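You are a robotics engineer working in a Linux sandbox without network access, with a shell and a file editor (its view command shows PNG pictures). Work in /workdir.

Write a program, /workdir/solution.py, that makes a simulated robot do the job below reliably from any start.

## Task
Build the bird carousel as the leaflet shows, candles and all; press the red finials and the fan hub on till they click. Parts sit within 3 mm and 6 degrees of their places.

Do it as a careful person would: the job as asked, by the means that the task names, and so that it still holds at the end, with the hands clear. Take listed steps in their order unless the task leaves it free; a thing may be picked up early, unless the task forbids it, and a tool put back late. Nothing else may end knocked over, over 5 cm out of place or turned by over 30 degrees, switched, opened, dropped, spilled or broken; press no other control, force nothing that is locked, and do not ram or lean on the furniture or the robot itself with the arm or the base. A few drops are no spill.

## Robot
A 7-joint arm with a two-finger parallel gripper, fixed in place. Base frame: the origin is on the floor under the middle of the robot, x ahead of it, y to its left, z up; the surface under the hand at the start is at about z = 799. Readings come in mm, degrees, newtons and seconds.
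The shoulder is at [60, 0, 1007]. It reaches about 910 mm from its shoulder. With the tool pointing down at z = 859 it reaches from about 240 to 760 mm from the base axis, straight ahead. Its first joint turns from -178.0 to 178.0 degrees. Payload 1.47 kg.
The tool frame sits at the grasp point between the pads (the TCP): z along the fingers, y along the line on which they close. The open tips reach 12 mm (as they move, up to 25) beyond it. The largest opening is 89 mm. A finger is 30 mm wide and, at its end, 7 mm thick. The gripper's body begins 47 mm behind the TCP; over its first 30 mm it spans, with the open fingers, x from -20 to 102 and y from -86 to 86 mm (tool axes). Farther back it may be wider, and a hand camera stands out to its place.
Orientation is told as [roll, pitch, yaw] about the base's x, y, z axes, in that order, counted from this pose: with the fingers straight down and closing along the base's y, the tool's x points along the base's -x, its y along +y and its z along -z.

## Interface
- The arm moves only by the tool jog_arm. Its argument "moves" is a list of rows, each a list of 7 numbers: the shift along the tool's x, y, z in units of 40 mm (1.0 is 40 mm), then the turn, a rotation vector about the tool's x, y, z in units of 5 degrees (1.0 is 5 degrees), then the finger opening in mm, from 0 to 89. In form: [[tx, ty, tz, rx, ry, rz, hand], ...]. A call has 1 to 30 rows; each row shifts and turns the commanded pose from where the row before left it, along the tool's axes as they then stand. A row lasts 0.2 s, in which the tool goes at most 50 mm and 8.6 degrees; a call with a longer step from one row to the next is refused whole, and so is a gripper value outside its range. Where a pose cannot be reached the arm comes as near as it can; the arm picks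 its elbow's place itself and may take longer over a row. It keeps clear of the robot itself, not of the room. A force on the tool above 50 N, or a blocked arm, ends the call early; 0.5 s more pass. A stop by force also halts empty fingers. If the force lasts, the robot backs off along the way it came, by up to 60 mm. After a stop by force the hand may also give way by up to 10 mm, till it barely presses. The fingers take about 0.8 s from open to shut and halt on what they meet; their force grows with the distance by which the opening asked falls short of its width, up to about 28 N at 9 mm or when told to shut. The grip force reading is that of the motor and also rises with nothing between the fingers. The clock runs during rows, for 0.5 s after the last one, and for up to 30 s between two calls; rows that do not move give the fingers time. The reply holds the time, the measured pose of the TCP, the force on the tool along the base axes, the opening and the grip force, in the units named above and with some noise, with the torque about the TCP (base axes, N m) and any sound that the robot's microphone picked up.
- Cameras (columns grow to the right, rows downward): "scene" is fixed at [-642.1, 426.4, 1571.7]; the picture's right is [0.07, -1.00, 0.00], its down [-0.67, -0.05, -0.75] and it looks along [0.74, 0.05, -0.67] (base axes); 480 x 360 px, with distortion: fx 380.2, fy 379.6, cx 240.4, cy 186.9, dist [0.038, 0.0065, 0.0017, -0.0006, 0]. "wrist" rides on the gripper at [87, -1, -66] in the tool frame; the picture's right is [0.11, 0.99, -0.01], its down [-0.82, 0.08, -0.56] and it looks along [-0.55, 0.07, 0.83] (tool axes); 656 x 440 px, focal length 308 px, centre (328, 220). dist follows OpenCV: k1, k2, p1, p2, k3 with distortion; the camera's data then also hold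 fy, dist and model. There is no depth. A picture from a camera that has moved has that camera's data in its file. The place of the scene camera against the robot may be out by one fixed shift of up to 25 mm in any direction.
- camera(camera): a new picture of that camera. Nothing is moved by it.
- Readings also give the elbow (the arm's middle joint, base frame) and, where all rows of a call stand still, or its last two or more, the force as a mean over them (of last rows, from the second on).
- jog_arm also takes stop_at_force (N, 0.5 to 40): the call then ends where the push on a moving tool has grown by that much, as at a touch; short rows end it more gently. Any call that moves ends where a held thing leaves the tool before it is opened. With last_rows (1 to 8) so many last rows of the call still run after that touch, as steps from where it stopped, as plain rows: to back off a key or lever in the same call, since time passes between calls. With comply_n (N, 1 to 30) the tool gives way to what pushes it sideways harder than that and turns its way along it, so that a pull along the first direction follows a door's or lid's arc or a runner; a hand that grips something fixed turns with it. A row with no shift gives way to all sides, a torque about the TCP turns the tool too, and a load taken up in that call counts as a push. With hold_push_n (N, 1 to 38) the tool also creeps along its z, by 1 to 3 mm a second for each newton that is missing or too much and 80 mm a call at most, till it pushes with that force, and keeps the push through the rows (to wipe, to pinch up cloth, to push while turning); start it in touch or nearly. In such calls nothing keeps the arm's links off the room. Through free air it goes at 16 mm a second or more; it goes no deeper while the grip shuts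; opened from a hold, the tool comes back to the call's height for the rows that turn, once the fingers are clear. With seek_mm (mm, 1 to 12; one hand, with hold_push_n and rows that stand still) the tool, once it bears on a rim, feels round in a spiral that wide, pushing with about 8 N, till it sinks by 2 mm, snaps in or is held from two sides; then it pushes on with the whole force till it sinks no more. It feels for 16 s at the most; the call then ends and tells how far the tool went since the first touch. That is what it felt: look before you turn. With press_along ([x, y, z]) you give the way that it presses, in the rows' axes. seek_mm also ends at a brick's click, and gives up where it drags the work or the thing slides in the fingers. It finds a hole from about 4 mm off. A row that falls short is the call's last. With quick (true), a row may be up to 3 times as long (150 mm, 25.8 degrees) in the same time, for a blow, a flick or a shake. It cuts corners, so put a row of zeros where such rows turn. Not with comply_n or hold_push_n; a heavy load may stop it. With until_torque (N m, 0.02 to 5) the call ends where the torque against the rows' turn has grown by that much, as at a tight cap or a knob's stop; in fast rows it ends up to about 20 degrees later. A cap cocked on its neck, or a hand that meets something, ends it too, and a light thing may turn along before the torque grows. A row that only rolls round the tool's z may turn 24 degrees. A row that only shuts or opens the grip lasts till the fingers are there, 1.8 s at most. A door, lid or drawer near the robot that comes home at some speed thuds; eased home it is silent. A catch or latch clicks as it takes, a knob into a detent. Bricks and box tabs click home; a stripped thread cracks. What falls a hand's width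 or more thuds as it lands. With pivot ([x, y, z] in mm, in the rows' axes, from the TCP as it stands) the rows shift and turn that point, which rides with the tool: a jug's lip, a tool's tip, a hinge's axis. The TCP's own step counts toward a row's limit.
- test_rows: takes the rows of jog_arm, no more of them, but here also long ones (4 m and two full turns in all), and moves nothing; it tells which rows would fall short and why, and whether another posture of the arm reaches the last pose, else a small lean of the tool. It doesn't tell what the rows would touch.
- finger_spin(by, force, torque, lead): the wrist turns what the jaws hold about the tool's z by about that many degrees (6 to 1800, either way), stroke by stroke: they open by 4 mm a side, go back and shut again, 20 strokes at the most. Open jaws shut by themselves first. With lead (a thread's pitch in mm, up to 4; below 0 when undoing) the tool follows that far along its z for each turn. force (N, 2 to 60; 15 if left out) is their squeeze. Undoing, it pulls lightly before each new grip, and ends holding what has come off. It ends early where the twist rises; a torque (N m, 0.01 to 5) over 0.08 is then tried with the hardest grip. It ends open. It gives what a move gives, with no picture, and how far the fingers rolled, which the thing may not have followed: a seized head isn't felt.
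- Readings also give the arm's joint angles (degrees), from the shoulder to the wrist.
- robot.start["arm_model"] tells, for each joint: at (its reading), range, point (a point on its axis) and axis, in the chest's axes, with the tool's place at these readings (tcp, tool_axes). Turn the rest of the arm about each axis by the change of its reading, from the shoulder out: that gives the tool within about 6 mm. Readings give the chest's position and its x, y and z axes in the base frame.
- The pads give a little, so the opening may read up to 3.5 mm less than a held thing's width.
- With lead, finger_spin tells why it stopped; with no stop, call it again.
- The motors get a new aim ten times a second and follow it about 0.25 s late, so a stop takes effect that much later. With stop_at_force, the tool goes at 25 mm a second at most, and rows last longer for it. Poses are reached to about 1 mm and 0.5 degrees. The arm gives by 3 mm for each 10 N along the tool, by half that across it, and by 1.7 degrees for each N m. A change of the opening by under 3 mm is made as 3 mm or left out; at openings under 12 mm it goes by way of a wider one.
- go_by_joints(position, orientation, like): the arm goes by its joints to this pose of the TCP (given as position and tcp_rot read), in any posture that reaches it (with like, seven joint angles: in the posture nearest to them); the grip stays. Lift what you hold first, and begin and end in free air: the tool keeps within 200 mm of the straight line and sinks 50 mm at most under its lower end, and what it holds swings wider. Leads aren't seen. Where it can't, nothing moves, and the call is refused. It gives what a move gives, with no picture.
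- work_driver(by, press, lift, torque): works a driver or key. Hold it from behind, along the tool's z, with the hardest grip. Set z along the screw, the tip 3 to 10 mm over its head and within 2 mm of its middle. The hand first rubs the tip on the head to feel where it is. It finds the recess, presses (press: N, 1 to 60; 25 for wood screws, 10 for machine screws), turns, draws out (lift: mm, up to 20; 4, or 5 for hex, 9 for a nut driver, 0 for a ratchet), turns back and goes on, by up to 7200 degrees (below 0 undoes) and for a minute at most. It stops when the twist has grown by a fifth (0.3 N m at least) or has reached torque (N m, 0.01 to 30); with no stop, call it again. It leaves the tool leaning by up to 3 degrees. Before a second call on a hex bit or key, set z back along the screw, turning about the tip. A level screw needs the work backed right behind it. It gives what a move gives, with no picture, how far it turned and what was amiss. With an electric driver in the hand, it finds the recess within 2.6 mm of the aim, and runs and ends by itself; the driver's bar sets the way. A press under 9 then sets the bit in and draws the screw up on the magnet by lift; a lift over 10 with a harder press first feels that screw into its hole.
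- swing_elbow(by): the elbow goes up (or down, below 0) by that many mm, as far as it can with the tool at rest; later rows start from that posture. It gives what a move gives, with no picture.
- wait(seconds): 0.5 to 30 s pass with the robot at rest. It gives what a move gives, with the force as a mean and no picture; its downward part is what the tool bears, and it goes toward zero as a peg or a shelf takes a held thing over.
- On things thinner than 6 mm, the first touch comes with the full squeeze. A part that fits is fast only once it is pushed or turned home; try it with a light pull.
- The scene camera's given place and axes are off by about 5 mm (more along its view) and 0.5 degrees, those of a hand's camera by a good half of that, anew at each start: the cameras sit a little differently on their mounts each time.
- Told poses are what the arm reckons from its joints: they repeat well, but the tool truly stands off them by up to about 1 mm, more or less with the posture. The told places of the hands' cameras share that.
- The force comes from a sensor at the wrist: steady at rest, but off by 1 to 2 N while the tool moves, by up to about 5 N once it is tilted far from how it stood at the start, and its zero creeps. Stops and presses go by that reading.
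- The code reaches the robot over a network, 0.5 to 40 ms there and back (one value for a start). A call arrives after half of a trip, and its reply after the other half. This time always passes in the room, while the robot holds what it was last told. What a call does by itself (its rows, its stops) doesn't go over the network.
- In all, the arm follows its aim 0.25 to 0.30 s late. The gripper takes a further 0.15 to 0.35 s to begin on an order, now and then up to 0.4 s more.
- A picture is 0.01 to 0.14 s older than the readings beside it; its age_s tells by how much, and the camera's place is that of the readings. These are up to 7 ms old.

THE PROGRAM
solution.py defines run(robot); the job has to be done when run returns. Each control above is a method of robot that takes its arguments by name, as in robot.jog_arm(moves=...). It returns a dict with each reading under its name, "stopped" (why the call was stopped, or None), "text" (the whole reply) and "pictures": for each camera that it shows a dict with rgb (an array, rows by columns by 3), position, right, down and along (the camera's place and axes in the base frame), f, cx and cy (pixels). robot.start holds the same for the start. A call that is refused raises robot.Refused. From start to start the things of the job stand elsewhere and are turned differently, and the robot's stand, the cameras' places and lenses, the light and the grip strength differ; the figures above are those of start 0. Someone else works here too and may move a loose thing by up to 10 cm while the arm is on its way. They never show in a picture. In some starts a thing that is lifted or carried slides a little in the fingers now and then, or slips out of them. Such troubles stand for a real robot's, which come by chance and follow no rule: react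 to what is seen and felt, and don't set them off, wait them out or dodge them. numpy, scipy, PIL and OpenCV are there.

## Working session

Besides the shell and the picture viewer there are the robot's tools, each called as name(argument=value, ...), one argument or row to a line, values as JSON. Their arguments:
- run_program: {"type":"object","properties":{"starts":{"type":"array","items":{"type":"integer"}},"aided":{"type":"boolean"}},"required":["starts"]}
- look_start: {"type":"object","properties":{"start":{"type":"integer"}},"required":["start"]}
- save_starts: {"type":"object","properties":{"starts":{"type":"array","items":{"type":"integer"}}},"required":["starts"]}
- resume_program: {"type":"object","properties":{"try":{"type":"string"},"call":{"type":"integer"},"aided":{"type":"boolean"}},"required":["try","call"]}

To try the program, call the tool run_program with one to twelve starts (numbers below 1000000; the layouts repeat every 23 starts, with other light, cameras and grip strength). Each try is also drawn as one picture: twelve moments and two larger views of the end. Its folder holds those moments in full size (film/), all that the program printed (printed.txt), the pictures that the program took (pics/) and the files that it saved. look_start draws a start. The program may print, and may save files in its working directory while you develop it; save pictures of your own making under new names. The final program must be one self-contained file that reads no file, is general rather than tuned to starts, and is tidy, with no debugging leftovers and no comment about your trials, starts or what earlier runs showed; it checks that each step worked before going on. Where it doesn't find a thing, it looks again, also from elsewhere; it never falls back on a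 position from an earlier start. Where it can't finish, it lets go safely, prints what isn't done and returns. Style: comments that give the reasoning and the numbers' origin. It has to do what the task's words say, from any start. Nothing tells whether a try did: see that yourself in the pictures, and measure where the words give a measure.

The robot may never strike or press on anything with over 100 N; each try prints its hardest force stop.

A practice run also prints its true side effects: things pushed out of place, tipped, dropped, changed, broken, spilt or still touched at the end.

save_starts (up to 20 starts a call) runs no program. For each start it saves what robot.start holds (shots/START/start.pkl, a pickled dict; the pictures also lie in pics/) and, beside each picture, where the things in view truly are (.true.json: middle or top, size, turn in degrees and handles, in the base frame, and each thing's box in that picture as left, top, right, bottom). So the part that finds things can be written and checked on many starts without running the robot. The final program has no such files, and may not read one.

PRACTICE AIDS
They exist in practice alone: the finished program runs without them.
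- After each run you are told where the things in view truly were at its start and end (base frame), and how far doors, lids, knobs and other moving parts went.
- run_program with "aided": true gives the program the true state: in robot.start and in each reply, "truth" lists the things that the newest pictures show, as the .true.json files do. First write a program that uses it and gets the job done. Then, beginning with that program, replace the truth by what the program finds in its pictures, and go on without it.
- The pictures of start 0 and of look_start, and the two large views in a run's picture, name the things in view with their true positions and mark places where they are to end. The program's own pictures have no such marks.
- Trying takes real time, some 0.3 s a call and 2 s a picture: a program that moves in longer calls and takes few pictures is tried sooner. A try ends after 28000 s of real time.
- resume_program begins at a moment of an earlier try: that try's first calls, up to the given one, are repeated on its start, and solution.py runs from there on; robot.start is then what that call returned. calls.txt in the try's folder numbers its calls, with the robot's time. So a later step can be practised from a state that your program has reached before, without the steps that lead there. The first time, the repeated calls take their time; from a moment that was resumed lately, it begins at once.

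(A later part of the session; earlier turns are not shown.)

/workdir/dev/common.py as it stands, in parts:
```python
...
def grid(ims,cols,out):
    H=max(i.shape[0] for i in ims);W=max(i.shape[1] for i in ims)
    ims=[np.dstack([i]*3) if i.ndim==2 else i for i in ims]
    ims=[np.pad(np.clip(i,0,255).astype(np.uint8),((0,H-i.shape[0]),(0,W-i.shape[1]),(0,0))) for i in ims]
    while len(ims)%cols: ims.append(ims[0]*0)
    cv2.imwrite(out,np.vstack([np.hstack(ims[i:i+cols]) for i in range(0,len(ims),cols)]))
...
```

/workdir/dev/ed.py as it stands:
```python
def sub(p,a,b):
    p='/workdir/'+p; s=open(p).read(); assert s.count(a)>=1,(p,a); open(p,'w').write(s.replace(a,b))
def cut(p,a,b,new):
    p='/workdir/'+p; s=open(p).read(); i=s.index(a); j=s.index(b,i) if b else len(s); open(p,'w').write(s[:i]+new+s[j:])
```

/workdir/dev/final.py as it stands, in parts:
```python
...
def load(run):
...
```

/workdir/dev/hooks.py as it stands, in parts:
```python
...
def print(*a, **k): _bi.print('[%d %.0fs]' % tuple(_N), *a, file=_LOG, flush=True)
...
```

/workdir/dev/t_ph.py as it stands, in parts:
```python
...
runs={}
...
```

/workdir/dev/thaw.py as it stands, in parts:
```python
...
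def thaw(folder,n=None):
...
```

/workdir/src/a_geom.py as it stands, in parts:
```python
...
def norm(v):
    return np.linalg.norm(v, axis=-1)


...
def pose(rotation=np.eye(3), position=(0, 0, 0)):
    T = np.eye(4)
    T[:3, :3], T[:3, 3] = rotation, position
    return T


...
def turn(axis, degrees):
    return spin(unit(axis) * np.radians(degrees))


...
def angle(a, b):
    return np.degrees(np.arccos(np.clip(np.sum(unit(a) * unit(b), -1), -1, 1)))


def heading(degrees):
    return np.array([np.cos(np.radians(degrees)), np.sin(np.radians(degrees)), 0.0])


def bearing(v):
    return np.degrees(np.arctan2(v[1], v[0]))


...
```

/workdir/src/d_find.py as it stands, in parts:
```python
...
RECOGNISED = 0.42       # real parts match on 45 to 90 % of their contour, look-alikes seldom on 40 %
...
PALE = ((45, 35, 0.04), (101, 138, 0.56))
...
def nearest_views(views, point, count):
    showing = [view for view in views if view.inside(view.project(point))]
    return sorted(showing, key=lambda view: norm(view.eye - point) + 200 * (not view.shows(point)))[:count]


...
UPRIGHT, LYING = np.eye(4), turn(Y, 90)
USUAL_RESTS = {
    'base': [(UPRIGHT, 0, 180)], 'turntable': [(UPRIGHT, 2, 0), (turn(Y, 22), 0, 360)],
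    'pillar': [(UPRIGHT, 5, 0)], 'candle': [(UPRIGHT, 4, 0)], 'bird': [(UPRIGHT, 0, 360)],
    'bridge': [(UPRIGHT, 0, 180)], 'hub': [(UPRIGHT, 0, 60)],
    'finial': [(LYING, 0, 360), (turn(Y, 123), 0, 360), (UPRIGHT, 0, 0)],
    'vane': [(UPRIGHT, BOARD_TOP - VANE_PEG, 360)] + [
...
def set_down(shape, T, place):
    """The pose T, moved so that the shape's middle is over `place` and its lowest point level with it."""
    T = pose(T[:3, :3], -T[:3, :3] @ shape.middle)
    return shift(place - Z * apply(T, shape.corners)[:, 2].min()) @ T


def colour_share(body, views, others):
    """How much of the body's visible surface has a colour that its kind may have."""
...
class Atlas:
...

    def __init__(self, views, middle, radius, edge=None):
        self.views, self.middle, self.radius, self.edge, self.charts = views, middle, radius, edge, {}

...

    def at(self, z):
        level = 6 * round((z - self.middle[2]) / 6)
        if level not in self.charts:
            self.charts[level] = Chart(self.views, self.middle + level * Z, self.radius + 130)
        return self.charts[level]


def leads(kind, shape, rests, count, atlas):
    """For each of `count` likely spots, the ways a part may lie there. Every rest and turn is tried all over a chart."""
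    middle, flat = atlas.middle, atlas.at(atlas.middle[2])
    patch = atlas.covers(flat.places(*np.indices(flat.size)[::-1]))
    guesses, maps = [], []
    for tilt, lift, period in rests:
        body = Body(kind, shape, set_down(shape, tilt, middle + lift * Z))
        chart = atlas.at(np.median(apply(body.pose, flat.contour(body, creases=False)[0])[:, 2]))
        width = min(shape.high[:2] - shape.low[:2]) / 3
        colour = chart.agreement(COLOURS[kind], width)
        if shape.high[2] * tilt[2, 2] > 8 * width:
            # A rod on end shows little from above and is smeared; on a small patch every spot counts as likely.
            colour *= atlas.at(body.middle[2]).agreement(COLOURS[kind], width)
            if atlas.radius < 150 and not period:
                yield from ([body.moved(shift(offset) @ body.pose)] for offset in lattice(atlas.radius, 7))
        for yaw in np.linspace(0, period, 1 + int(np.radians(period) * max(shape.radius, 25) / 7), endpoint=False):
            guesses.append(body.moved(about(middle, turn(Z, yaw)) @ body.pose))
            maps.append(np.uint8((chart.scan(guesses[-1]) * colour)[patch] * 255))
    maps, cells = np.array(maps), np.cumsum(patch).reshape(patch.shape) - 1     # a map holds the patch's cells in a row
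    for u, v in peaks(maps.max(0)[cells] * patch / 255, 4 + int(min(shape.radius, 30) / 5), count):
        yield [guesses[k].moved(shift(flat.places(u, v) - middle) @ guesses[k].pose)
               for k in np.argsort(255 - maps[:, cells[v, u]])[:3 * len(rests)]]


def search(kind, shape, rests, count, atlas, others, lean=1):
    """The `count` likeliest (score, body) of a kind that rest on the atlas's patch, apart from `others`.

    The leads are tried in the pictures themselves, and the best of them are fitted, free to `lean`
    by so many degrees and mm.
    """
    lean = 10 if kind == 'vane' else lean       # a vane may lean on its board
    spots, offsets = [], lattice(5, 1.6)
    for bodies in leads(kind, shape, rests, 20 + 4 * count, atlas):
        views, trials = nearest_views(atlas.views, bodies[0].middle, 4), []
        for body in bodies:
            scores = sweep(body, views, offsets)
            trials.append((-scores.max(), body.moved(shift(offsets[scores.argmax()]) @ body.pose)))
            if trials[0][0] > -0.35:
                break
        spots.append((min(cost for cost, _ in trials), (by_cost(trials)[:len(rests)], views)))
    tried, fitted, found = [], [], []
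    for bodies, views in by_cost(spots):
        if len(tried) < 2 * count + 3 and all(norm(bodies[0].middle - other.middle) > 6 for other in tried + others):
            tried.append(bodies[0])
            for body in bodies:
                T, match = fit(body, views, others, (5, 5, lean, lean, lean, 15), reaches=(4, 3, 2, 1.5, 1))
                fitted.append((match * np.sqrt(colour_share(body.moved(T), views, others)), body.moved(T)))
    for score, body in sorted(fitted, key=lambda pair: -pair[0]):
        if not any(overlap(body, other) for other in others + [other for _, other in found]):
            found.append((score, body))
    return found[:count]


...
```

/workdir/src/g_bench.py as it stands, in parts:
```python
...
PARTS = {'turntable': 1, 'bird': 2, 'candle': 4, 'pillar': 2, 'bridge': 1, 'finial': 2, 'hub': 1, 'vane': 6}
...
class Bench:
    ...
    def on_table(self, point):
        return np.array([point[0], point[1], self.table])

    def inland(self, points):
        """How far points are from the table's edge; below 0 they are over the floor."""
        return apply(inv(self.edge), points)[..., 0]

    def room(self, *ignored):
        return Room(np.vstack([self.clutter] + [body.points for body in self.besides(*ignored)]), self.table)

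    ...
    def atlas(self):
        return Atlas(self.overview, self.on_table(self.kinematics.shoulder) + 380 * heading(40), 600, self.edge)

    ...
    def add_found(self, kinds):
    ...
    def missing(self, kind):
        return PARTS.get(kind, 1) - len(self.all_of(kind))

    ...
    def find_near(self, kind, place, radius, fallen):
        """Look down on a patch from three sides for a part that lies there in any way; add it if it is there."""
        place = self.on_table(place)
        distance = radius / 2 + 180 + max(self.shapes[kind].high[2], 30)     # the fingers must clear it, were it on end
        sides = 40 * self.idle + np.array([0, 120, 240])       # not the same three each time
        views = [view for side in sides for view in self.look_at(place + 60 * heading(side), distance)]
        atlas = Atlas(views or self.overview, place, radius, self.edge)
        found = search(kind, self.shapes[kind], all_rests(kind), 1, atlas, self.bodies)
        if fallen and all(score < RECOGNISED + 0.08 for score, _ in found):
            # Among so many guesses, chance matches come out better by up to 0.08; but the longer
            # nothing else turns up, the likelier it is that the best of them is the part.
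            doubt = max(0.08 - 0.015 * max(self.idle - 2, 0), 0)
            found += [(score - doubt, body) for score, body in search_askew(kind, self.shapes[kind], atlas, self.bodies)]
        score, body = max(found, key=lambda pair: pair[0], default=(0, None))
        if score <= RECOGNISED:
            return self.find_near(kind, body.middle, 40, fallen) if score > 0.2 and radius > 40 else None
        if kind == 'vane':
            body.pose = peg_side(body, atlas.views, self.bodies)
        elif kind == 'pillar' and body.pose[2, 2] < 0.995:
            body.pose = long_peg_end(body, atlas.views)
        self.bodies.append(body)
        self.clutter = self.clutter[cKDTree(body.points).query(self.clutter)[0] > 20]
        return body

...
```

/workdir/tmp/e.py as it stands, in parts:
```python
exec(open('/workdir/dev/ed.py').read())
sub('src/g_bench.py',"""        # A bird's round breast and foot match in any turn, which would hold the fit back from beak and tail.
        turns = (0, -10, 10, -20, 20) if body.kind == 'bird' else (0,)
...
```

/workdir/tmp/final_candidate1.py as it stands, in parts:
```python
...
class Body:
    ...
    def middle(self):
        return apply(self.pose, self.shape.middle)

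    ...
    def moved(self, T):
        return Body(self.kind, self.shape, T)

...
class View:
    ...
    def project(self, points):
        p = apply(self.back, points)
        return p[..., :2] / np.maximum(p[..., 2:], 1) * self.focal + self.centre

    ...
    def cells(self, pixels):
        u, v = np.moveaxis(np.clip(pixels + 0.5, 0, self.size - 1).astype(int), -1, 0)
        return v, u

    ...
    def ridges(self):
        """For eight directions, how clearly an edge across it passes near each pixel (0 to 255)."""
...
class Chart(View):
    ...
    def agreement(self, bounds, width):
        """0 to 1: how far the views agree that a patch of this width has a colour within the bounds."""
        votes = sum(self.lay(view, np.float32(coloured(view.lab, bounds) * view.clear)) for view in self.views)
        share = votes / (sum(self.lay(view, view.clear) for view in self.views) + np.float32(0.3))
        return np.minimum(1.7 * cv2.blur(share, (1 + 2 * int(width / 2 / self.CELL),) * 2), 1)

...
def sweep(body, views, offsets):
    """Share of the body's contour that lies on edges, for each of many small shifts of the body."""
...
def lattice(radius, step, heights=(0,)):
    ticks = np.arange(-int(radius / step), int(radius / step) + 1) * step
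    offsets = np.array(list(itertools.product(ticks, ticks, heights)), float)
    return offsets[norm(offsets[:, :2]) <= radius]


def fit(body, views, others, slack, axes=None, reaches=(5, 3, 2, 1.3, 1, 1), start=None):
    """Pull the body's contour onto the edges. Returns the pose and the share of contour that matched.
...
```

run_program(
  starts=[1006,1007,1008,1009,1010,1011],
)

```text
start 1006: the program ran to its end; ended at 1114 s after 749 calls; force stops 0; side effects: none; picture: runs/056_start1006/film.png
truly, at the start (base frame, mm): carousel turntable middle [607.0, 321.0, 872.0], turned -53.0 degrees; little blue bird middle [452.0, 80.0, 816.0], turned 141.0 degrees; little blue bird middle [333.0, 445.0, 816.0], turned -39.0 degrees; turned pillar middle [503.0, 267.0, 865.0], turned 129.0 degrees; turned pillar middle [547.0, 246.0, 865.0], turned 108.0 degrees; bridge bar middle [348.0, 143.0, 802.0], turned -50.0 degrees; fan vane middle [-42.0, 457.0, 803.0], turned 64.0 degrees; fan vane middle [47.0, 504.0, 818.0], turned 145.0 degrees; fan vane middle [89.0, 562.0, 818.0], turned 145.0 degrees; fan vane middle [108.0, 306.0, 803.0], turned -49.0 degrees; fan vane middle [140.0, 438.0, 818.0], turned -35.0 degrees; fan vane middle [259.0, 513.0, 803.0], turned -44.0 degrees; little red candle middle [483.0, 224.0, 829.0], turned 65.0 degrees; little red candle middle [526.0, 203.0, 829.0], turned 37.0 degrees; little red candle middle [569.0, 183.0, 829.0], turned -32.0 degrees; little red candle middle [590.0, 226.0, 829.0], turned 46.0 degrees
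truly, at the end (base frame, mm): carousel turntable middle [259.0, 320.0, 891.0], turned 146.0 degrees; little blue bird middle [243.0, 296.0, 859.0], turned -36.0 degrees; little blue bird middle [275.0, 344.0, 859.0], turned 146.0 degrees; turned pillar middle [206.0, 357.0, 879.0], turned -81.0 degrees; turned pillar middle [312.0, 285.0, 879.0], turned 70.0 degrees; bridge bar middle [259.0, 321.0, 928.0], turned 146.0 degrees; fan vane middle [211.0, 299.0, 972.0], turned -156.0 degrees; fan vane middle [307.0, 342.0, 972.0], turned 24.0 degrees; fan vane middle [216.0, 351.0, 972.0], turned 144.0 degrees; fan vane middle [264.0, 373.0, 972.0], turned 84.0 degrees; fan vane middle [254.0, 268.0, 972.0], turned -96.0 degrees; fan vane middle [302.0, 290.0, 972.0], turned -36.0 degrees; little red candle middle [196.0, 303.0, 843.0], turned 1.0 degrees; little red candle middle [322.0, 339.0, 843.0], turned 149.0 degrees; little red candle middle [252.0, 386.0, 843.0], turned 172.0 degrees; little red candle middle [265.0, 254.0, 843.0], turned -4.0 degrees
The carousel is built.

start 1007: the program ran to its end; ended at 1295 s after 877 calls; force stops 0; side effects: none; picture: runs/056_start1007/film.png
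truly, at the start (base frame, mm): carousel turntable middle [634.0, 277.0, 877.0], turned -47.0 degrees; little blue bird middle [603.0, -16.0, 819.0], turned 111.0 degrees; little blue bird middle [511.0, 5.0, 819.0], turned 162.0 degrees; turned pillar middle [575.0, 209.0, 870.0], turned -173.0 degrees; turned pillar middle [599.0, 165.0, 870.0], turned 7.0 degrees; bridge bar middle [716.0, 57.0, 805.0], turned 51.0 degrees; fan vane middle [66.0, 539.0, 821.0], turned 126.0 degrees; fan vane middle [125.0, 583.0, 821.0], turned 126.0 degrees; fan vane middle [206.0, 629.0, 821.0], turned -171.0 degrees; fan vane middle [135.0, 445.0, 821.0], turned -54.0 degrees; fan vane middle [194.0, 489.0, 821.0], turned -54.0 degrees; fan vane middle [324.0, 534.0, 806.0], turned -151.0 degrees; little red candle middle [532.0, 185.0, 833.0], turned 158.0 degrees; little red candle middle [555.0, 142.0, 833.0], turned 11.0 degrees; little red candle middle [578.0, 98.0, 833.0], turned -63.0 degrees; little red candle middle [622.0, 121.0, 833.0], turned 92.0 degrees
truly, at the end (base frame, mm): carousel turntable middle [335.0, 387.0, 897.0], turned 116.0 degrees; little blue bird middle [308.0, 373.0, 864.0], turned -65.0 degrees; little blue bird middle [362.0, 400.0, 864.0], turned 117.0 degrees; turned pillar middle [310.0, 448.0, 884.0], turned -3.0 degrees; turned pillar middle [359.0, 326.0, 884.0], turned -104.0 degrees; bridge bar middle [334.0, 387.0, 935.0], turned 112.0 degrees; fan vane middle [389.0, 384.0, 981.0], turned -3.0 degrees; fan vane middle [364.0, 433.0, 981.0], turned 57.0 degrees; fan vane middle [280.0, 389.0, 981.0], turned 177.0 degrees; fan vane middle [360.0, 338.0, 981.0], turned -63.0 degrees; fan vane middle [305.0, 341.0, 981.0],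 turned -123.0 degrees; fan vane middle [310.0, 435.0, 981.0], turned 117.0 degrees; little red candle middle [303.0, 327.0, 848.0], turned -116.0 degrees; little red candle middle [366.0, 447.0, 848.0], turned -147.0 degrees; little red candle middle [270.0, 408.0, 848.0], turned -66.0 degrees; red finial middle [310.0, 448.0, 952.0], turned 172.0 degrees
Looking again: a bird did not stay in its place.
Looking again: the fingers did not close on a hub as they should.
Looking again: a hub is not where it was.
The carousel is built.

start 1008: the program ran to its end; ended at 1420 s after 906 calls; force stops 0; side effects: none; picture: runs/056_start1008/film.png
truly, at the start (base frame, mm): carousel turntable middle [474.0, 241.0, 870.0], turned 114.0 degrees; little blue bird middle [720.0, 124.0, 813.0], turned 174.0 degrees; little blue bird middle [508.0, 351.0, 813.0], turned -104.0 degrees; turned pillar middle [543.0, 197.0, 859.0], turned -154.0 degrees; turned pillar middle [573.0, 164.0, 859.0], turned -60.0 degrees; bridge bar middle [478.0, 67.0, 801.0], turned -41.0 degrees; fan vane middle [183.0, 307.0, 801.0], turned 104.0 degrees; fan vane middle [143.0, 541.0, 815.0], turned 148.0 degrees; fan vane middle [178.0, 598.0, 815.0], turned 148.0 degrees; fan vane middle [101.0, 406.0, 801.0], turned 116.0 degrees; fan vane middle [233.0, 486.0, 815.0], turned -32.0 degrees; fan vane middle [394.0, 445.0, 801.0], turned -67.0 degrees; little red candle middle [510.0, 167.0, 826.0], turned -100.0 degrees; little red candle middle [540.0, 134.0, 826.0], turned 82.0 degrees; little red candle middle [570.0, 101.0, 826.0], turned -20.0 degrees; little red candle middle [603.0, 131.0, 826.0], turned 59.0 degrees
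truly, at the end (base frame, mm): carousel turntable middle [320.0, 278.0, 883.0], turned -95.0 degrees; little blue bird middle [347.0, 276.0, 854.0], turned 83.0 degrees; little blue bird middle [294.0, 280.0, 854.0], turned -96.0 degrees; turned pillar middle [315.0, 219.0, 872.0], turned 6.0 degrees; turned pillar middle [326.0, 337.0, 872.0], turned 155.0 degrees; bridge bar middle [320.0, 278.0, 918.0], turned 85.0 degrees; fan vane middle [325.0, 327.0, 960.0], turned 84.0 degrees; fan vane middle [365.0, 298.0, 960.0], turned 24.0 degrees; fan vane middle [280.0, 306.0, 960.0], turned 144.0 degrees; fan vane middle [360.0, 248.0, 960.0], turned -36.0 degrees; fan vane middle [315.0, 228.0, 960.0], turned -96.0 degrees; fan vane middle [275.0, 257.0, 960.0], turned -156.0 degrees; little red candle middle [277.0, 322.0, 839.0], turned -1.0 degrees; little red candle middle [270.0, 243.0, 839.0], turned -82.0 degrees; little red candle middle [371.0, 312.0, 840.0], turned 127.0 degrees; red finial middle [315.0, 219.0, 934.0], turned -94.0 degrees
The carousel is built.

start 1009: the program ran to its end; ended at 1217 s after 806 calls; force stops 0; side effects: none; picture: runs/056_start1009/film.png
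truly, at the start (base frame, mm): carousel turntable middle [525.0, 112.0, 872.0], turned -18.0 degrees; little blue bird middle [591.0, -100.0, 811.0], turned 131.0 degrees; little blue bird middle [480.0, 293.0, 811.0], turned 165.0 degrees; turned pillar middle [600.0, 67.0, 860.0], turned -151.0 degrees; turned pillar middle [632.0, 33.0, 860.0], turned -133.0 degrees; bridge bar middle [446.0, 37.0, 798.0], turned 114.0 degrees; fan vane middle [151.0, 372.0, 813.0], turned 138.0 degrees; fan vane middle [199.0, 425.0, 813.0], turned 138.0 degrees; fan vane middle [214.0, 305.0, 814.0], turned 0.0 degrees; fan vane middle [281.0, 350.0, 813.0], turned -42.0 degrees; fan vane middle [329.0, 402.0, 813.0], turned -42.0 degrees; little red candle middle [565.0, 35.0, 825.0], turned 109.0 degrees; little red candle middle [598.0, 1.0, 825.0], turned 127.0 degrees; little red candle middle [630.0, -34.0, 825.0], turned -60.0 degrees; little red candle middle [664.0, -1.0, 825.0], turned 161.0 degrees; red finial middle [572.0, -196.0, 802.0], turned 92.0 degrees
truly, at the end (base frame, mm): carousel turntable middle [378.0, 234.0, 885.0], turned 126.0 degrees; little blue bird middle [355.0, 217.0, 854.0], turned -54.0 degrees; little blue bird middle [401.0, 251.0, 854.0], turned 125.0 degrees; turned pillar middle [417.0, 186.0, 874.0], turned -69.0 degrees; turned pillar middle [338.0, 283.0, 874.0], turned -62.0 degrees; bridge bar middle [378.0, 234.0, 922.0], turned -51.0 degrees; fan vane middle [346.0, 276.0, 966.0], turned 127.0 degrees; fan vane middle [409.0, 193.0, 966.0], turned -53.0 degrees; fan vane middle [397.0, 283.0, 966.0], turned 67.0 degrees; fan vane middle [326.0, 228.0, 966.0], turned -173.0 degrees; fan vane middle [357.0, 186.0, 966.0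], turned -112.0 degrees; fan vane middle [429.0, 241.0, 966.0], turned 7.0 degrees; little red candle middle [443.0, 233.0, 839.0], turned -90.0 degrees; little red candle middle [365.0, 171.0, 839.0], turned 177.0 degrees; little red candle middle [313.0, 236.0, 839.0], turned -141.0 degrees; little red candle middle [390.0, 298.0, 839.0], turned -44.0 degrees
The carousel is built.

start 1010: the program ran to its end; ended at 1715 s after 1053 calls; force stops 0; side effects: none; picture: runs/056_start1010/film.png
truly, at the start (base frame, mm): carousel turntable middle [343.0, 320.0, 873.0], turned -84.0 degrees; little blue bird middle [73.0, 346.0, 815.0], turned 129.0 degrees; little blue bird middle [385.0, 128.0, 815.0], turned -172.0 degrees; turned pillar middle [420.0, 283.0, 862.0], turned 14.0 degrees; turned pillar middle [454.0, 253.0, 862.0], turned -163.0 degrees; bridge bar middle [517.0, 62.0, 801.0], turned -32.0 degrees; fan vane middle [147.0, 505.0, 802.0], turned -147.0 degrees; fan vane middle [-44.0, 577.0, 816.0], turned 134.0 degrees; fan vane middle [5.0, 625.0, 816.0], turned 134.0 degrees; fan vane middle [-97.0, 522.0, 816.0], turned -125.0 degrees; fan vane middle [32.0, 499.0, 816.0], turned -46.0 degrees; fan vane middle [270.0, 491.0, 802.0], turned 106.0 degrees; little red candle middle [389.0, 249.0, 828.0], turned -158.0 degrees; little red candle middle [424.0, 218.0, 828.0], turned -39.0 degrees; little red candle middle [458.0, 188.0, 828.0], turned 14.0 degrees; little red candle middle [489.0, 222.0, 828.0], turned -78.0 degrees
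truly, at the end (base frame, mm): carousel turntable middle [202.0, 387.0, 887.0], turned 153.0 degrees; little blue bird middle [190.0, 362.0, 856.0], turned -28.0 degrees; turned pillar middle [259.0, 362.0, 875.0], turned 107.0 degrees; turned pillar middle [145.0, 411.0, 875.0], turned -143.0 degrees; bridge bar middle [202.0, 387.0, 922.0], turned 157.0 degrees; fan vane middle [147.0, 505.0, 802.0], turned -147.0 degrees; fan vane middle [159.0, 359.0, 966.0], turned -147.0 degrees; fan vane middle [245.0, 415.0, 966.0], turned 33.0 degrees; fan vane middle [199.0, 438.0, 966.0], turned 93.0 degrees; fan vane middle [205.0, 336.0, 966.0], turned -87.0 degrees; fan vane middle [156.0, 410.0, 966.0], turned 153.0 degrees; little red candle middle [183.0, 447.0, 841.0], turned 86.0 degrees; little red candle middle [220.0, 326.0, 841.0], turned 41.0 degrees; little red candle middle [145.0, 358.0, 841.0], turned -53.0 degrees; red finial middle [145.0, 411.0, 939.0], turned 10.0 degrees; red finial middle [259.0, 362.0, 939.0], turned -38.0 degrees
Looking again: the hand cannot get at a vane.
Looking again: a vane was not found.
Looking again: a vane was not found.
Looking again: the hand cannot get at a vane.
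Looking again: a vane is not where it was.
Looking again: a vane is not where it was.
Looking again: the hand cannot get at a vane.
Looking again: a vane is not where it was.
Looking again: the hand cannot get at a vane.
Not in place: 1 of 6 vane.

start 1011: the program ran to its end; ended at 1443 s after 893 calls; force stops 0; side effects: none; picture: runs/056_start1011/film.png
truly, at the start (base frame, mm): carousel turntable middle [437.0, -20.0, 876.0], turned 126.0 degrees; little blue bird middle [573.0, 38.0, 824.0], turned 97.0 degrees; little blue bird middle [554.0, -67.0, 824.0], turned 119.0 degrees; turned pillar middle [511.0, 170.0, 870.0], turned -136.0 degrees; turned pillar middle [538.0, 134.0, 870.0], turned -128.0 degrees; bridge bar middle [318.0, 72.0, 811.0], turned -21.0 degrees; fan vane middle [50.0, 421.0, 826.0], turned 131.0 degrees; fan vane middle [100.0, 465.0, 826.0], turned 131.0 degrees; fan vane middle [150.0, 509.0, 826.0], turned 131.0 degrees; fan vane middle [120.0, 342.0, 826.0], turned -49.0 degrees; fan vane middle [170.0, 386.0, 826.0], turned -49.0 degrees; fan vane middle [220.0, 430.0, 826.0], turned -49.0 degrees; little red candle middle [476.0, 143.0, 837.0], turned -70.0 degrees; little red candle middle [502.0, 107.0, 837.0], turned 138.0 degrees; little red candle middle [529.0, 71.0, 837.0], turned 77.0 degrees; little red candle middle [565.0, 98.0, 837.0], turned 90.0 degrees
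truly, at the end (base frame, mm): carousel turntable middle [294.0, 291.0, 894.0], turned -72.0 degrees; little blue bird middle [269.0, 282.0, 864.0], turned -73.0 degrees; little blue bird middle [320.0, 300.0, 864.0], turned 107.0 degrees; turned pillar middle [282.0, 349.0, 883.0], turned -137.0 degrees; turned pillar middle [306.0, 232.0, 883.0], turned 148.0 degrees; bridge bar middle [294.0, 291.0, 928.0], turned 102.0 degrees; fan vane middle [343.0, 280.0, 970.0], turned -13.0 degrees; fan vane middle [328.0, 327.0, 970.0], turned 47.0 degrees; fan vane middle [309.0, 244.0, 970.0], turned -73.0 degrees; fan vane middle [246.0, 302.0, 970.0], turned 167.0 degrees; fan vane middle [280.0, 338.0, 970.0], turned 107.0 degrees; fan vane middle [261.0, 255.0, 970.0], turned -133.0 degrees; little red candle middle [240.0, 320.0, 850.0], turned -90.0 degrees; little red candle middle [332.0, 339.0, 850.0], turned -31.0 degrees; little red candle middle [348.0, 262.0, 850.0], turned 177.0 degrees; little red candle middle [256.0, 243.0, 851.0], turned 30.0 degrees
Looking again: the held thing left the tool; the commanded pose is now the measured one.
Looking again: the held thing left the tool; the commanded pose is now the measured one.
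The carousel is built.
```

```bash
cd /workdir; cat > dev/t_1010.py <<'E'
exec(open('/workdir/dev/final.py').read())
b,cams,get=load('056_start1010')
b.add_found([k for k in PARTS if k!='vane'])
r=search('vane',b.shapes['vane'],USUAL_RESTS['vane'],6,b.atlas(),b.bodies); print(['%.2f %s t%.0f'%(s,x.middle.round(),angle(x.pose[:3,2],Z)) for s,x in r])
r=search('vane',b.shapes['vane'],USUAL_RESTS['vane'],9,b.atlas(),b.bodies); print(['%.2f %s t%.0f'%(s,x.middle.round(),angle(x.pose[:3,2],Z)) for s,x in r[4:]])
def aim(v): return (v.eye+v.pose[:3,2]*(b.table-v.eye[2])/v.pose[2,2])[:2].round().astype(int).tolist()
print([(cams[i][0],*aim(v)) for i in range(120,len(cams)) for v in [get(i)] if v.pose[2,2]<-0.9 and 170<v.eye[2]-b.table<290][::3])
v=nearest_views(b.overview,np.array([147,505,800.]),1)[0]
grid([bgr(v.lab),bgr(get(len(cams)-1).lab)],2,'/workdir/tmp/m.png')
E
python3 dev/t_1010.py; grep "search vane" runs/053_start228/log.txt | cut -c1-260;  grep -E "search vane r600" runs/038_start21/log.txt | head -1 | cut -c1-260
```

```text
['0.74 [271. 491. 802.] t38', '0.74 [ 32. 499. 815.] t1', '0.70 [  5. 625. 815.] t2', '0.69 [-98. 522. 814.] t0', '0.67 [-44. 577. 815.] t1', '0.49 [798. 590. 807.] t127']
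['0.67 [-44. 577. 815.] t1', '0.49 [798. 590. 807.] t127', '0.47 [809. 614. 810.] t173', '0.39 [692. 705. 807.] t165', '0.37 [677. 540. 813.] t92']
[(547, 333, 489), (561, 193, 463), (925, 243, 320)]
[62 75s] search vane r600 7.3s ['0.83 [269. 492. 802.] t37', '0.80 [147. 505. 802.] t35', '0.80 [ 31. 499. 816.] t1', '0.74 [  4. 625. 816.] t1', '0.72 [-45. 577. 816.] t2', '0.70 [-98. 522. 816.] t1']
[58 67s] search vane r600 6.9s ['0.84 [271. 492. 803.] t37', '0.84 [ 33. 499. 817.] t1', '0.80 [149. 505. 803.] t36', '0.75 [  7. 625. 817.] t2', '0.74 [-43. 577. 817.] t1', '0.72 [-97. 522. 817.] t1']
```

View /workdir/tmp/m.png

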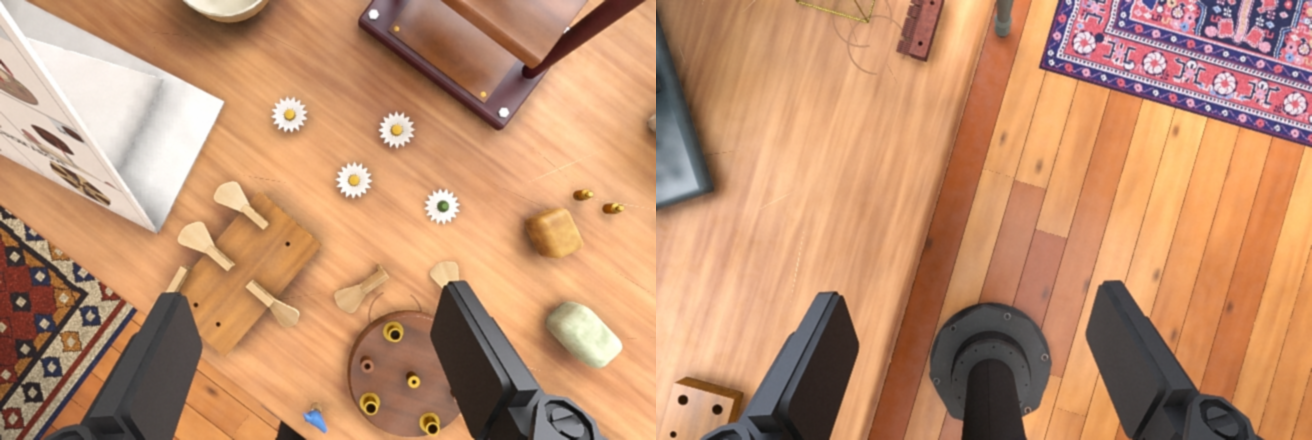

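```bash
cd /workdir && cat > dev/t_1010.py <<'E'
exec(open('/workdir/dev/final.py').read())
b,cams,get=load('056_start1010')
b.add_found([k for k in PARTS if k!='vane']); sh=b.shapes['vane']; at=b.atlas(); P=np.array([147,505,802.])
_pk=peaks; LAST=[]
def peaks(score,*a):
    L=list(_pk(score,*a)); LAST[:]=[score,L]; return L
L=list(leads('vane',sh,USUAL_RESTS['vane'],400,at)); S,PK=LAST
for i,bodies in enumerate(L):
    if norm((bodies[0].middle-P)[:2])<15:
        V=nearest_views(at.views,P,4); sc=[sweep(x,V,lattice(5,1.6)).max() for x in bodies]; x=bodies[np.argmax(sc)]
        T,m=fit(x,V,b.bodies,(5,5,10,10,10,15),reaches=(4,3,2,1.5,1)); print('rank',i,'scan %.2f'%S[PK[i][::-1]],'sweep %.2f %.2f'%(sc[0],max(sc)),'fit %.2f colour %.2f'%(m,colour_share(x.moved(T),V,b.bodies)),x.moved(T).middle.round(),angle(T[:3,2],Z).round())
        l=np.median(np.vstack([v.lab[v.cells(v.project(x.moved(T).points))] for v in V[:2]]),0); print(l[0],bearing(l[1:]),np.hypot(*l[1:])/(l[0]+16))
print([round(float(S[p[::-1]]),2) for p in PK[:100:10]])
D=np.array([norm((x[0].middle-b.kinematics.shoulder)[:2]) for x in L[:44]]); print('beyond 800:',(D>800).sum())
u,v=at.at(b.table).project(b.on_table(P)).astype(int); print('near',S[v-4:v+5,u-4:u+5].max())
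c=at.at(b.table+6); crop=lambda A:cv2.resize(np.uint8(A[v-70:v+70,u-70:u+70]),None,fx=2.4,fy=2.4)
grid([crop(bgr(c.lab)),crop(c.ridges.max(0)),crop(c.agreement(PALE,11)*255),crop(S*255)],4,'/workdir/tmp/m.png')
E
python3 dev/t_1010.py
```

```text
rank 74 scan 0.67 sweep 0.64 0.68 fit 0.72 colour 0.99 [148. 505. 801.] 36.0
76.38767 72.26487 0.36719924
[0.94, 0.82, 0.76, 0.73, 0.72, 0.7, 0.69, 0.67, 0.67, 0.66]
beyond 800: 31
near 0.6745098039215687
```

View /workdir/tmp/m.png

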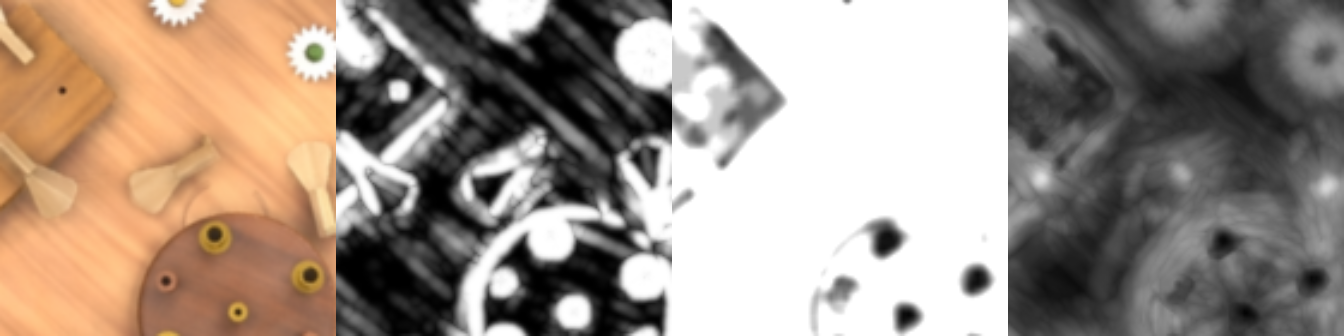

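```bash
cd /workdir && python3 - <<'E'
exec(open('/workdir/dev/ed.py').read())
cut('src/d_find.py',"    def __init__(self, views, middle, radius, edge=None):","    def at(self, z):",'''    def __init__(self, views, middle, radius, allows=None):
        self.views, self.middle, self.radius, self.allows, self.charts = views, middle, radius, allows, {}

    def covers(self, places):
        """Which places lie in the patch; allows(places) may rule out more of them."""
        return (norm(places - self.middle) < self.radius) & (self.allows is None or self.allows(places))

''')
sub('src/d_find.py',"""    for u, v in peaks(maps.max(0)[cells] * patch / 255, 4 + int(min(shape.radius, 30) / 5), count):
""","""    # A busy thing scores well all over, a part only where it is; so a spot counts for less the better those round it are.
    best = maps.max(0)[cells] * patch / 255
    around = cv2.blur(best, (15, 15)) / np.maximum(cv2.blur(patch / 1, (15, 15)), 0.01)
    for u, v in peaks(best * (1 - around / 2), 4 + int(min(shape.radius, 30) / 5), count):
""")
sub('src/d_find.py',"""    spots, offsets = [], lattice(5, 1.6)
    for bodies in leads(kind, shape, rests, 20 + 4 * count, atlas):
""","""    budget = 2 * count + 3 + int((atlas.radius / 120) ** 2)     # spots to fit: a wider patch holds more look-alikes
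    spots, offsets = [], lattice(5, 1.6)
    for bodies in leads(kind, shape, rests, 4 * budget, atlas):
""")
sub('src/d_find.py',"if len(tried) < 2 * count + 3 and","if len(tried) < budget and")
sub('src/g_bench.py',"380 * heading(40), 600, self.edge)","380 * heading(40), 600, self.in_reach)")
sub('src/g_bench.py',"place, radius, self.edge)","place, radius, self.in_reach)")
sub('src/g_bench.py',"""    def room(self, *ignored):""",'''    def in_reach(self, places):
        """Which places are on the table and near enough; with the hand leaning, the arm gets 830 mm out."""
        return (self.inland(places) > -10) & (norm((places - self.kinematics.shoulder)[..., :2]) < 830)

    def room(self, *ignored):''')
E
cat > dev/t_rank.py <<'E'
# margins of the whole-table search on all saved overviews: rank of true parts among leads and spots, scores true/false
exec(open('/workdir/dev/final.py').read())
exec(open('/workdir/dev/t_ph.py').read().split("if __name__")[0].split('\n',1)[1])
for f in glob.glob('/workdir/runs/05[5-9]_start*'): runs[int(f.split('start')[-1])]=f.split('/')[-1]
from multiprocessing import Pool
_l,_s,_bc=leads,search,by_cost
def one(s):
    global leads,search,by_cost
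    b=load(runs[s])[0] if s>=1000 else thaw(runs[s]); b.bodies=[b.base]; b.gone=[]; out={}; G={}
    def leads(*a): G['L']=list(_l(*a)); return G['L']
    def by_cost(o): G['S']=_bc(o); return G['S']
    def search(kind,shape,rests,count,atlas,others,lean=1):
        r=_s(kind,shape,rests,count+1,atlas,others,lean); good=[(sc,x) for sc,x in r[:count] if sc>RECOGNISED]
        rank=lambda L:max([min([i for i,m in enumerate(L) if norm(m-x.middle)<10]+[999]) for _,x in good]+[0])
        o=out.setdefault(kind,[0,0,1,0])
        o[:]=max(o[0],rank([l[0].middle for l in G['L']]) if atlas.radius>200 else 0),max(o[1],rank([l[0][0].middle for l in G['S']])),min([o[2]]+[sc for sc,_ in good]),max([o[3]]+[sc for sc,_ in r[len(good):]])
        return r[:count]
    t=time.process_time(); b.add_found(PARTS)
    return s,time.process_time()-t,{k:b.missing(k) for k in PARTS if b.missing(k)},out,[(x.kind,x.middle) for x in b.bodies]
if __name__=='__main__':
    R=Pool(2).map(one,[int(a) for a in sys.argv[1:]] or sorted(runs),1)
    print(len(R),'cpu %.0f'%np.mean([r[1] for r in R]),[(r[0],r[2]) for r in R if r[2]])
    for k in PARTS: print(k,*[(n,[(float(round(sg*a,2)),c) for a,c in sorted((sg*r[3][k][i],r[0]) for r in R)[:2]]) for i,(n,sg) in enumerate((('lead',-1),('spot',-1),('true',1),('false',-1)))])
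    print('farthest',max(norm(m[:2]-(60,0)) for r in R for k,m in r[4]))
    print('unlike same layout',[(r[0],q[0],k) for r in R for q in R if r[0]>q[0] and (r[0]-q[0])%23==0 for k,m in r[4] if not any(k==j and norm((m-n)[:2])<8 for j,n in q[4])])
E
python3 dev/t_rank.py > tmp/rank.txt 2>&1; cat tmp/rank.txt
```

```text
Still running in the background as job /tmp/bash_jobs.1000/a1d21980376e (pid 17623).
```

```bash
cd /workdir && cut -c1-260 tmp/rank.txt
```

```text
64 cpu 34 [(1010, {'finial': 1})]
turntable ('lead', [(1.0, 0), (1.0, 3)]) ('spot', [(0.0, 0), (0.0, 1)]) ('true', [(0.59, 1011), (0.62, 1002)]) ('false', [(0.32, 277), (0.31, 7)])
bird ('lead', [(1.0, 0), (1.0, 1)]) ('spot', [(1.0, 0), (1.0, 1)]) ('true', [(0.63, 85), (0.63, 4)]) ('false', [(0.29, 228), (0.26, 21)])
candle ('lead', [(41.0, 1), (36.0, 200)]) ('spot', [(3.0, 0), (3.0, 1)]) ('true', [(0.46, 232), (0.46, 0)]) ('false', [(0.39, 7), (0.37, 1011)])
pillar ('lead', [(0.0, 0), (0.0, 1)]) ('spot', [(5.0, 11), (5.0, 1000)]) ('true', [(0.51, 1001), (0.52, 1005)]) ('false', [(0.32, 21), (0.32, 3)])
bridge ('lead', [(1.0, 6), (1.0, 58)]) ('spot', [(0.0, 0), (0.0, 1)]) ('true', [(0.63, 85), (0.67, 1001)]) ('false', [(0.46, 58), (0.45, 50)])
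finial ('lead', [(6.0, 1), (6.0, 1007)]) ('spot', [(3.0, 1003), (1.0, 0)]) ('true', [(0.45, 1002), (0.46, 12)]) ('false', [(0.45, 6), (0.36, 1010)])
hub ('lead', [(0.0, 0), (0.0, 1)]) ('spot', [(0.0, 0), (0.0, 1)]) ('true', [(0.67, 1003), (0.71, 1001)]) ('false', [(0.32, 20), (0.32, 19)])
vane ('lead', [(999.0, 1), (999.0, 3)]) ('spot', [(999.0, 79), (10.0, 15)]) ('true', [(0.59, 79), (0.61, 1006)]) ('false', [(0.41, 5), (0.41, 7)])
farthest 756.3704775521247
unlike same layout [(79, 10, 'vane'), (79, 56, 'vane')]
```

```bash
cd /workdir && cat > dev/t_q.py <<'E'
exec(open('/workdir/dev/final.py').read())
_f=fit
for run in ('056_start1010','055_start1002'):
    b=load(run)[0]; r=search('finial',b.shapes['finial'],USUAL_RESTS['finial'],2,b.atlas(),b.bodies)
    for s,x in r:
        V=nearest_views(b.overview,x.middle,4)
        best=max((fit(x.moved(set_down(x.shape,turn(Z,a)@LYING,b.on_table(x.middle))),V,[],(5,5,1,1,1,15),reaches=(4,3,2,1.5,1))[1],a) for a in range(0,360,15))
        print(run,'%.2f'%s,x.middle.round(),'t%.0f dir %.0f'%(angle(x.pose[:3,2],Z),bearing(x.pose[:3,2])),'colour %.2f'%colour_share(x,V,[]),'best of all turns %.2f at %d'%best)
for run in ('048_start79','046_start56'):
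    b=thaw(run); b.bodies=[x for x in b.bodies if x.kind!='vane' and x.kind!='board']
    print(run,['%.2f %s t%.0f'%(s,x.middle.round(),angle(x.pose[:3,2],Z)) for s,x in search('vane',b.shapes['vane'],USUAL_RESTS['vane'],6,b.atlas(),b.bodies)])
C=pickle.load(open('runs/048_start79/calls.pkl','rb')); print({(tuple(t['centre']),t.get('tilt')) for c in C[:30] for t in c[3].get('truth') or [] if 'vane' in t['name']})
E
python3 dev/t_q.py | cut -c1-330
```

```text
056_start1010 0.60 [339. 187. 805.] t90 dir 92 colour 0.81 best of all turns 0.66 at 75
056_start1010 0.36 [269. 190. 805.] t123 dir 63 colour 0.73 best of all turns 0.59 at 30
055_start1002 0.61 [297. 130. 813.] t90 dir 173 colour 0.84 best of all turns 0.67 at 180
055_start1002 0.45 [414.  11. 813.] t90 dir 62 colour 0.73 best of all turns 0.54 at 285
048_start79 ['0.83 [441. 478. 812.] t36', '0.82 [216. 497. 826.] t1', '0.82 [309. 538. 812.] t36', '0.75 [181. 450. 815.] t64', '0.73 [215. 626. 826.] t1', '0.59 [ 67. 529. 818.] t100']
046_start56 ['0.80 [441. 477. 812.] t37', '0.80 [310. 537. 811.] t36', '0.78 [216. 496. 825.] t1', '0.71 [216. 625. 825.] t3', '0.69 [182. 449. 814.] t64', '0.64 [ 61. 523. 816.] t80']
{((215.0, 626.0, 826.0), 0), ((181.0, 450.0, 814.0), 63), ((309.0, 538.0, 811.0), 37), ((60.0, 524.0, 816.0), 79), ((441.0, 478.0, 811.0), 37), ((215.0, 497.0, 826.0), 0)}
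```

```bash
cd /workdir && python3 - <<'E'
exec(open('/workdir/dev/ed.py').read())
sub('src/d_find.py',"(by_cost(trials)[:len(rests)], views)","(by_cost(trials), views)")
sub('src/d_find.py',"""            for body in bodies:
                T, match = fit(""","""            for body in bodies if len(tried) <= count else bodies[:len(rests)]:
                T, match = fit(""")
sub('src/d_find.py',"[:3 * len(rests)]]","[:12 + 2 * len(rests)]]")
E
python3 dev/t_q.py | cut -c1-250 | head -5; timeout 450 python3 dev/t_rank.py 1010 12 6 200 85 1 1007 238 | cut -c1-220 | grep -E "cpu|finial|vane|bird|unlike"
```

```text
056_start1010 0.60 [339. 187. 805.] t90 dir 92 colour 0.81 best of all turns 0.66 at 75
056_start1010 0.57 [270. 190. 805.] t90 dir 62 colour 0.95 best of all turns 0.59 at 75
055_start1002 0.61 [297. 130. 813.] t90 dir 173 colour 0.84 best of all turns 0.67 at 180
055_start1002 0.46 [414.  11. 813.] t90 dir 60 colour 0.94 best of all turns 0.66 at 300
048_start79 ['0.83 [441. 478. 812.] t36', '0.82 [216. 497. 826.] t1', '0.82 [309. 538. 812.] t36', '0.75 [181. 450. 815.] t63', '0.73 [215. 626. 826.] t1', '0.66 [ 61. 524. 816.] t79']
8 cpu 44 []
bird ('lead', [(1.0, 1), (1.0, 6)]) ('spot', [(1.0, 1), (1.0, 6)]) ('true', [(0.63, 85), (0.65, 1010)]) ('false', [(0.22, 238), (0.19, 12)])
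finial ('lead', [(6.0, 1), (6.0, 1007)]) ('spot', [(1.0, 1), (1.0, 6)]) ('true', [(0.48, 12), (0.57, 1010)]) ('false', [(0.45, 6), (0.32, 1007)])
vane ('lead', [(999.0, 1), (999.0, 12)]) ('spot', [(5.0, 1), (5.0, 6)]) ('true', [(0.67, 1010), (0.7, 200)]) ('false', [(0.4, 12), (0.38, 238)])
unlike same layout []
```

```bash
cd /workdir && cat dev/build.sh && dev/build.sh && wc -l solution.py && diff tmp/solution_056.py solution.py | head -200; python -c "import ast;ast.parse(open('/workdir/solution.py').read())"; grep -n "DBG\|open(" solution.py
```

```text
#!/bin/bash
# usage: build.sh [extra dev files...]   (none = final: lines tagged #DBG are left out)
cd /workdir
if [ $# = 0 ]; then cat src/*.py | grep -v '#DBG' > solution.py; else cat src/*.py "$@" > solution.py; fi
python3 -m py_compile solution.py; wc -l solution.py
2278 solution.py
2278 solution.py
782,783c782,783
<     def __init__(self, views, middle, radius, edge=None):
<         self.views, self.middle, self.radius, self.edge, self.charts = views, middle, radius, edge, {}
---
>     def __init__(self, views, middle, radius, allows=None):
>         self.views, self.middle, self.radius, self.allows, self.charts = views, middle, radius, allows, {}
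786,787c786,787
<         """Which places lie in the patch, and not beyond the table's edge if that is known."""
<         return (norm(places - self.middle) < self.radius) & (self.edge is None or apply(inv(self.edge), places)[..., 0] > -10)
---
>         """Which places lie in the patch; allows(places) may rule out more of them."""
>         return (norm(places - self.middle) < self.radius) & (self.allows is None or self.allows(places))
815c815,818
<     for u, v in peaks(maps.max(0)[cells] * patch / 255, 4 + int(min(shape.radius, 30) / 5), count):
---
>     # A busy thing scores well all over, a part only where it is; so a spot counts for less the better those round it are.
>     best = maps.max(0)[cells] * patch / 255
>     around = cv2.blur(best, (15, 15)) / np.maximum(cv2.blur(patch / 1, (15, 15)), 0.01)
>     for u, v in peaks(best * (1 - around / 2), 4 + int(min(shape.radius, 30) / 5), count):
817c820
<                for k in np.argsort(255 - maps[:, cells[v, u]])[:3 * len(rests)]]
---
>                for k in np.argsort(255 - maps[:, cells[v, u]])[:12 + 2 * len(rests)]]
826a830
>     budget = 2 * count + 3 + int((atlas.radius / 120) ** 2)     # spots to fit: a wider patch holds more look-alikes
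828c832
<     for bodies in leads(kind, shape, rests, 20 + 4 * count, atlas):
---
>     for bodies in leads(kind, shape, rests, 4 * budget, atlas):
835c839
<         spots.append((min(cost for cost, _ in trials), (by_cost(trials)[:len(rests)], views)))
---
>         spots.append((min(cost for cost, _ in trials), (by_cost(trials), views)))
838c842
<         if len(tried) < 2 * count + 3 and all(norm(bodies[0].middle - other.middle) > 6 for other in tried + others):
---
>         if len(tried) < budget and all(norm(bodies[0].middle - other.middle) > 6 for other in tried + others):
840c844
<             for body in bodies:
---
>             for body in bodies if len(tried) <= count else bodies[:len(rests)]:
1379a1384,1387
>     def in_reach(self, places):
>         """Which places are on the table and near enough; with the hand leaning, the arm gets 830 mm out."""
>         return (self.inland(places) > -10) & (norm((places - self.kinematics.shoulder)[..., :2]) < 830)
> 
1503c1511
<         return Atlas(self.overview, self.on_table(self.kinematics.shoulder) + 380 * heading(40), 600, self.edge)
---
>         return Atlas(self.overview, self.on_table(self.kinematics.shoulder) + 380 * heading(40), 600, self.in_reach)
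1629c1637
<         atlas = Atlas(views or self.overview, place, radius, self.edge)
---
>         atlas = Atlas(views or self.overview, place, radius, self.in_reach)
```

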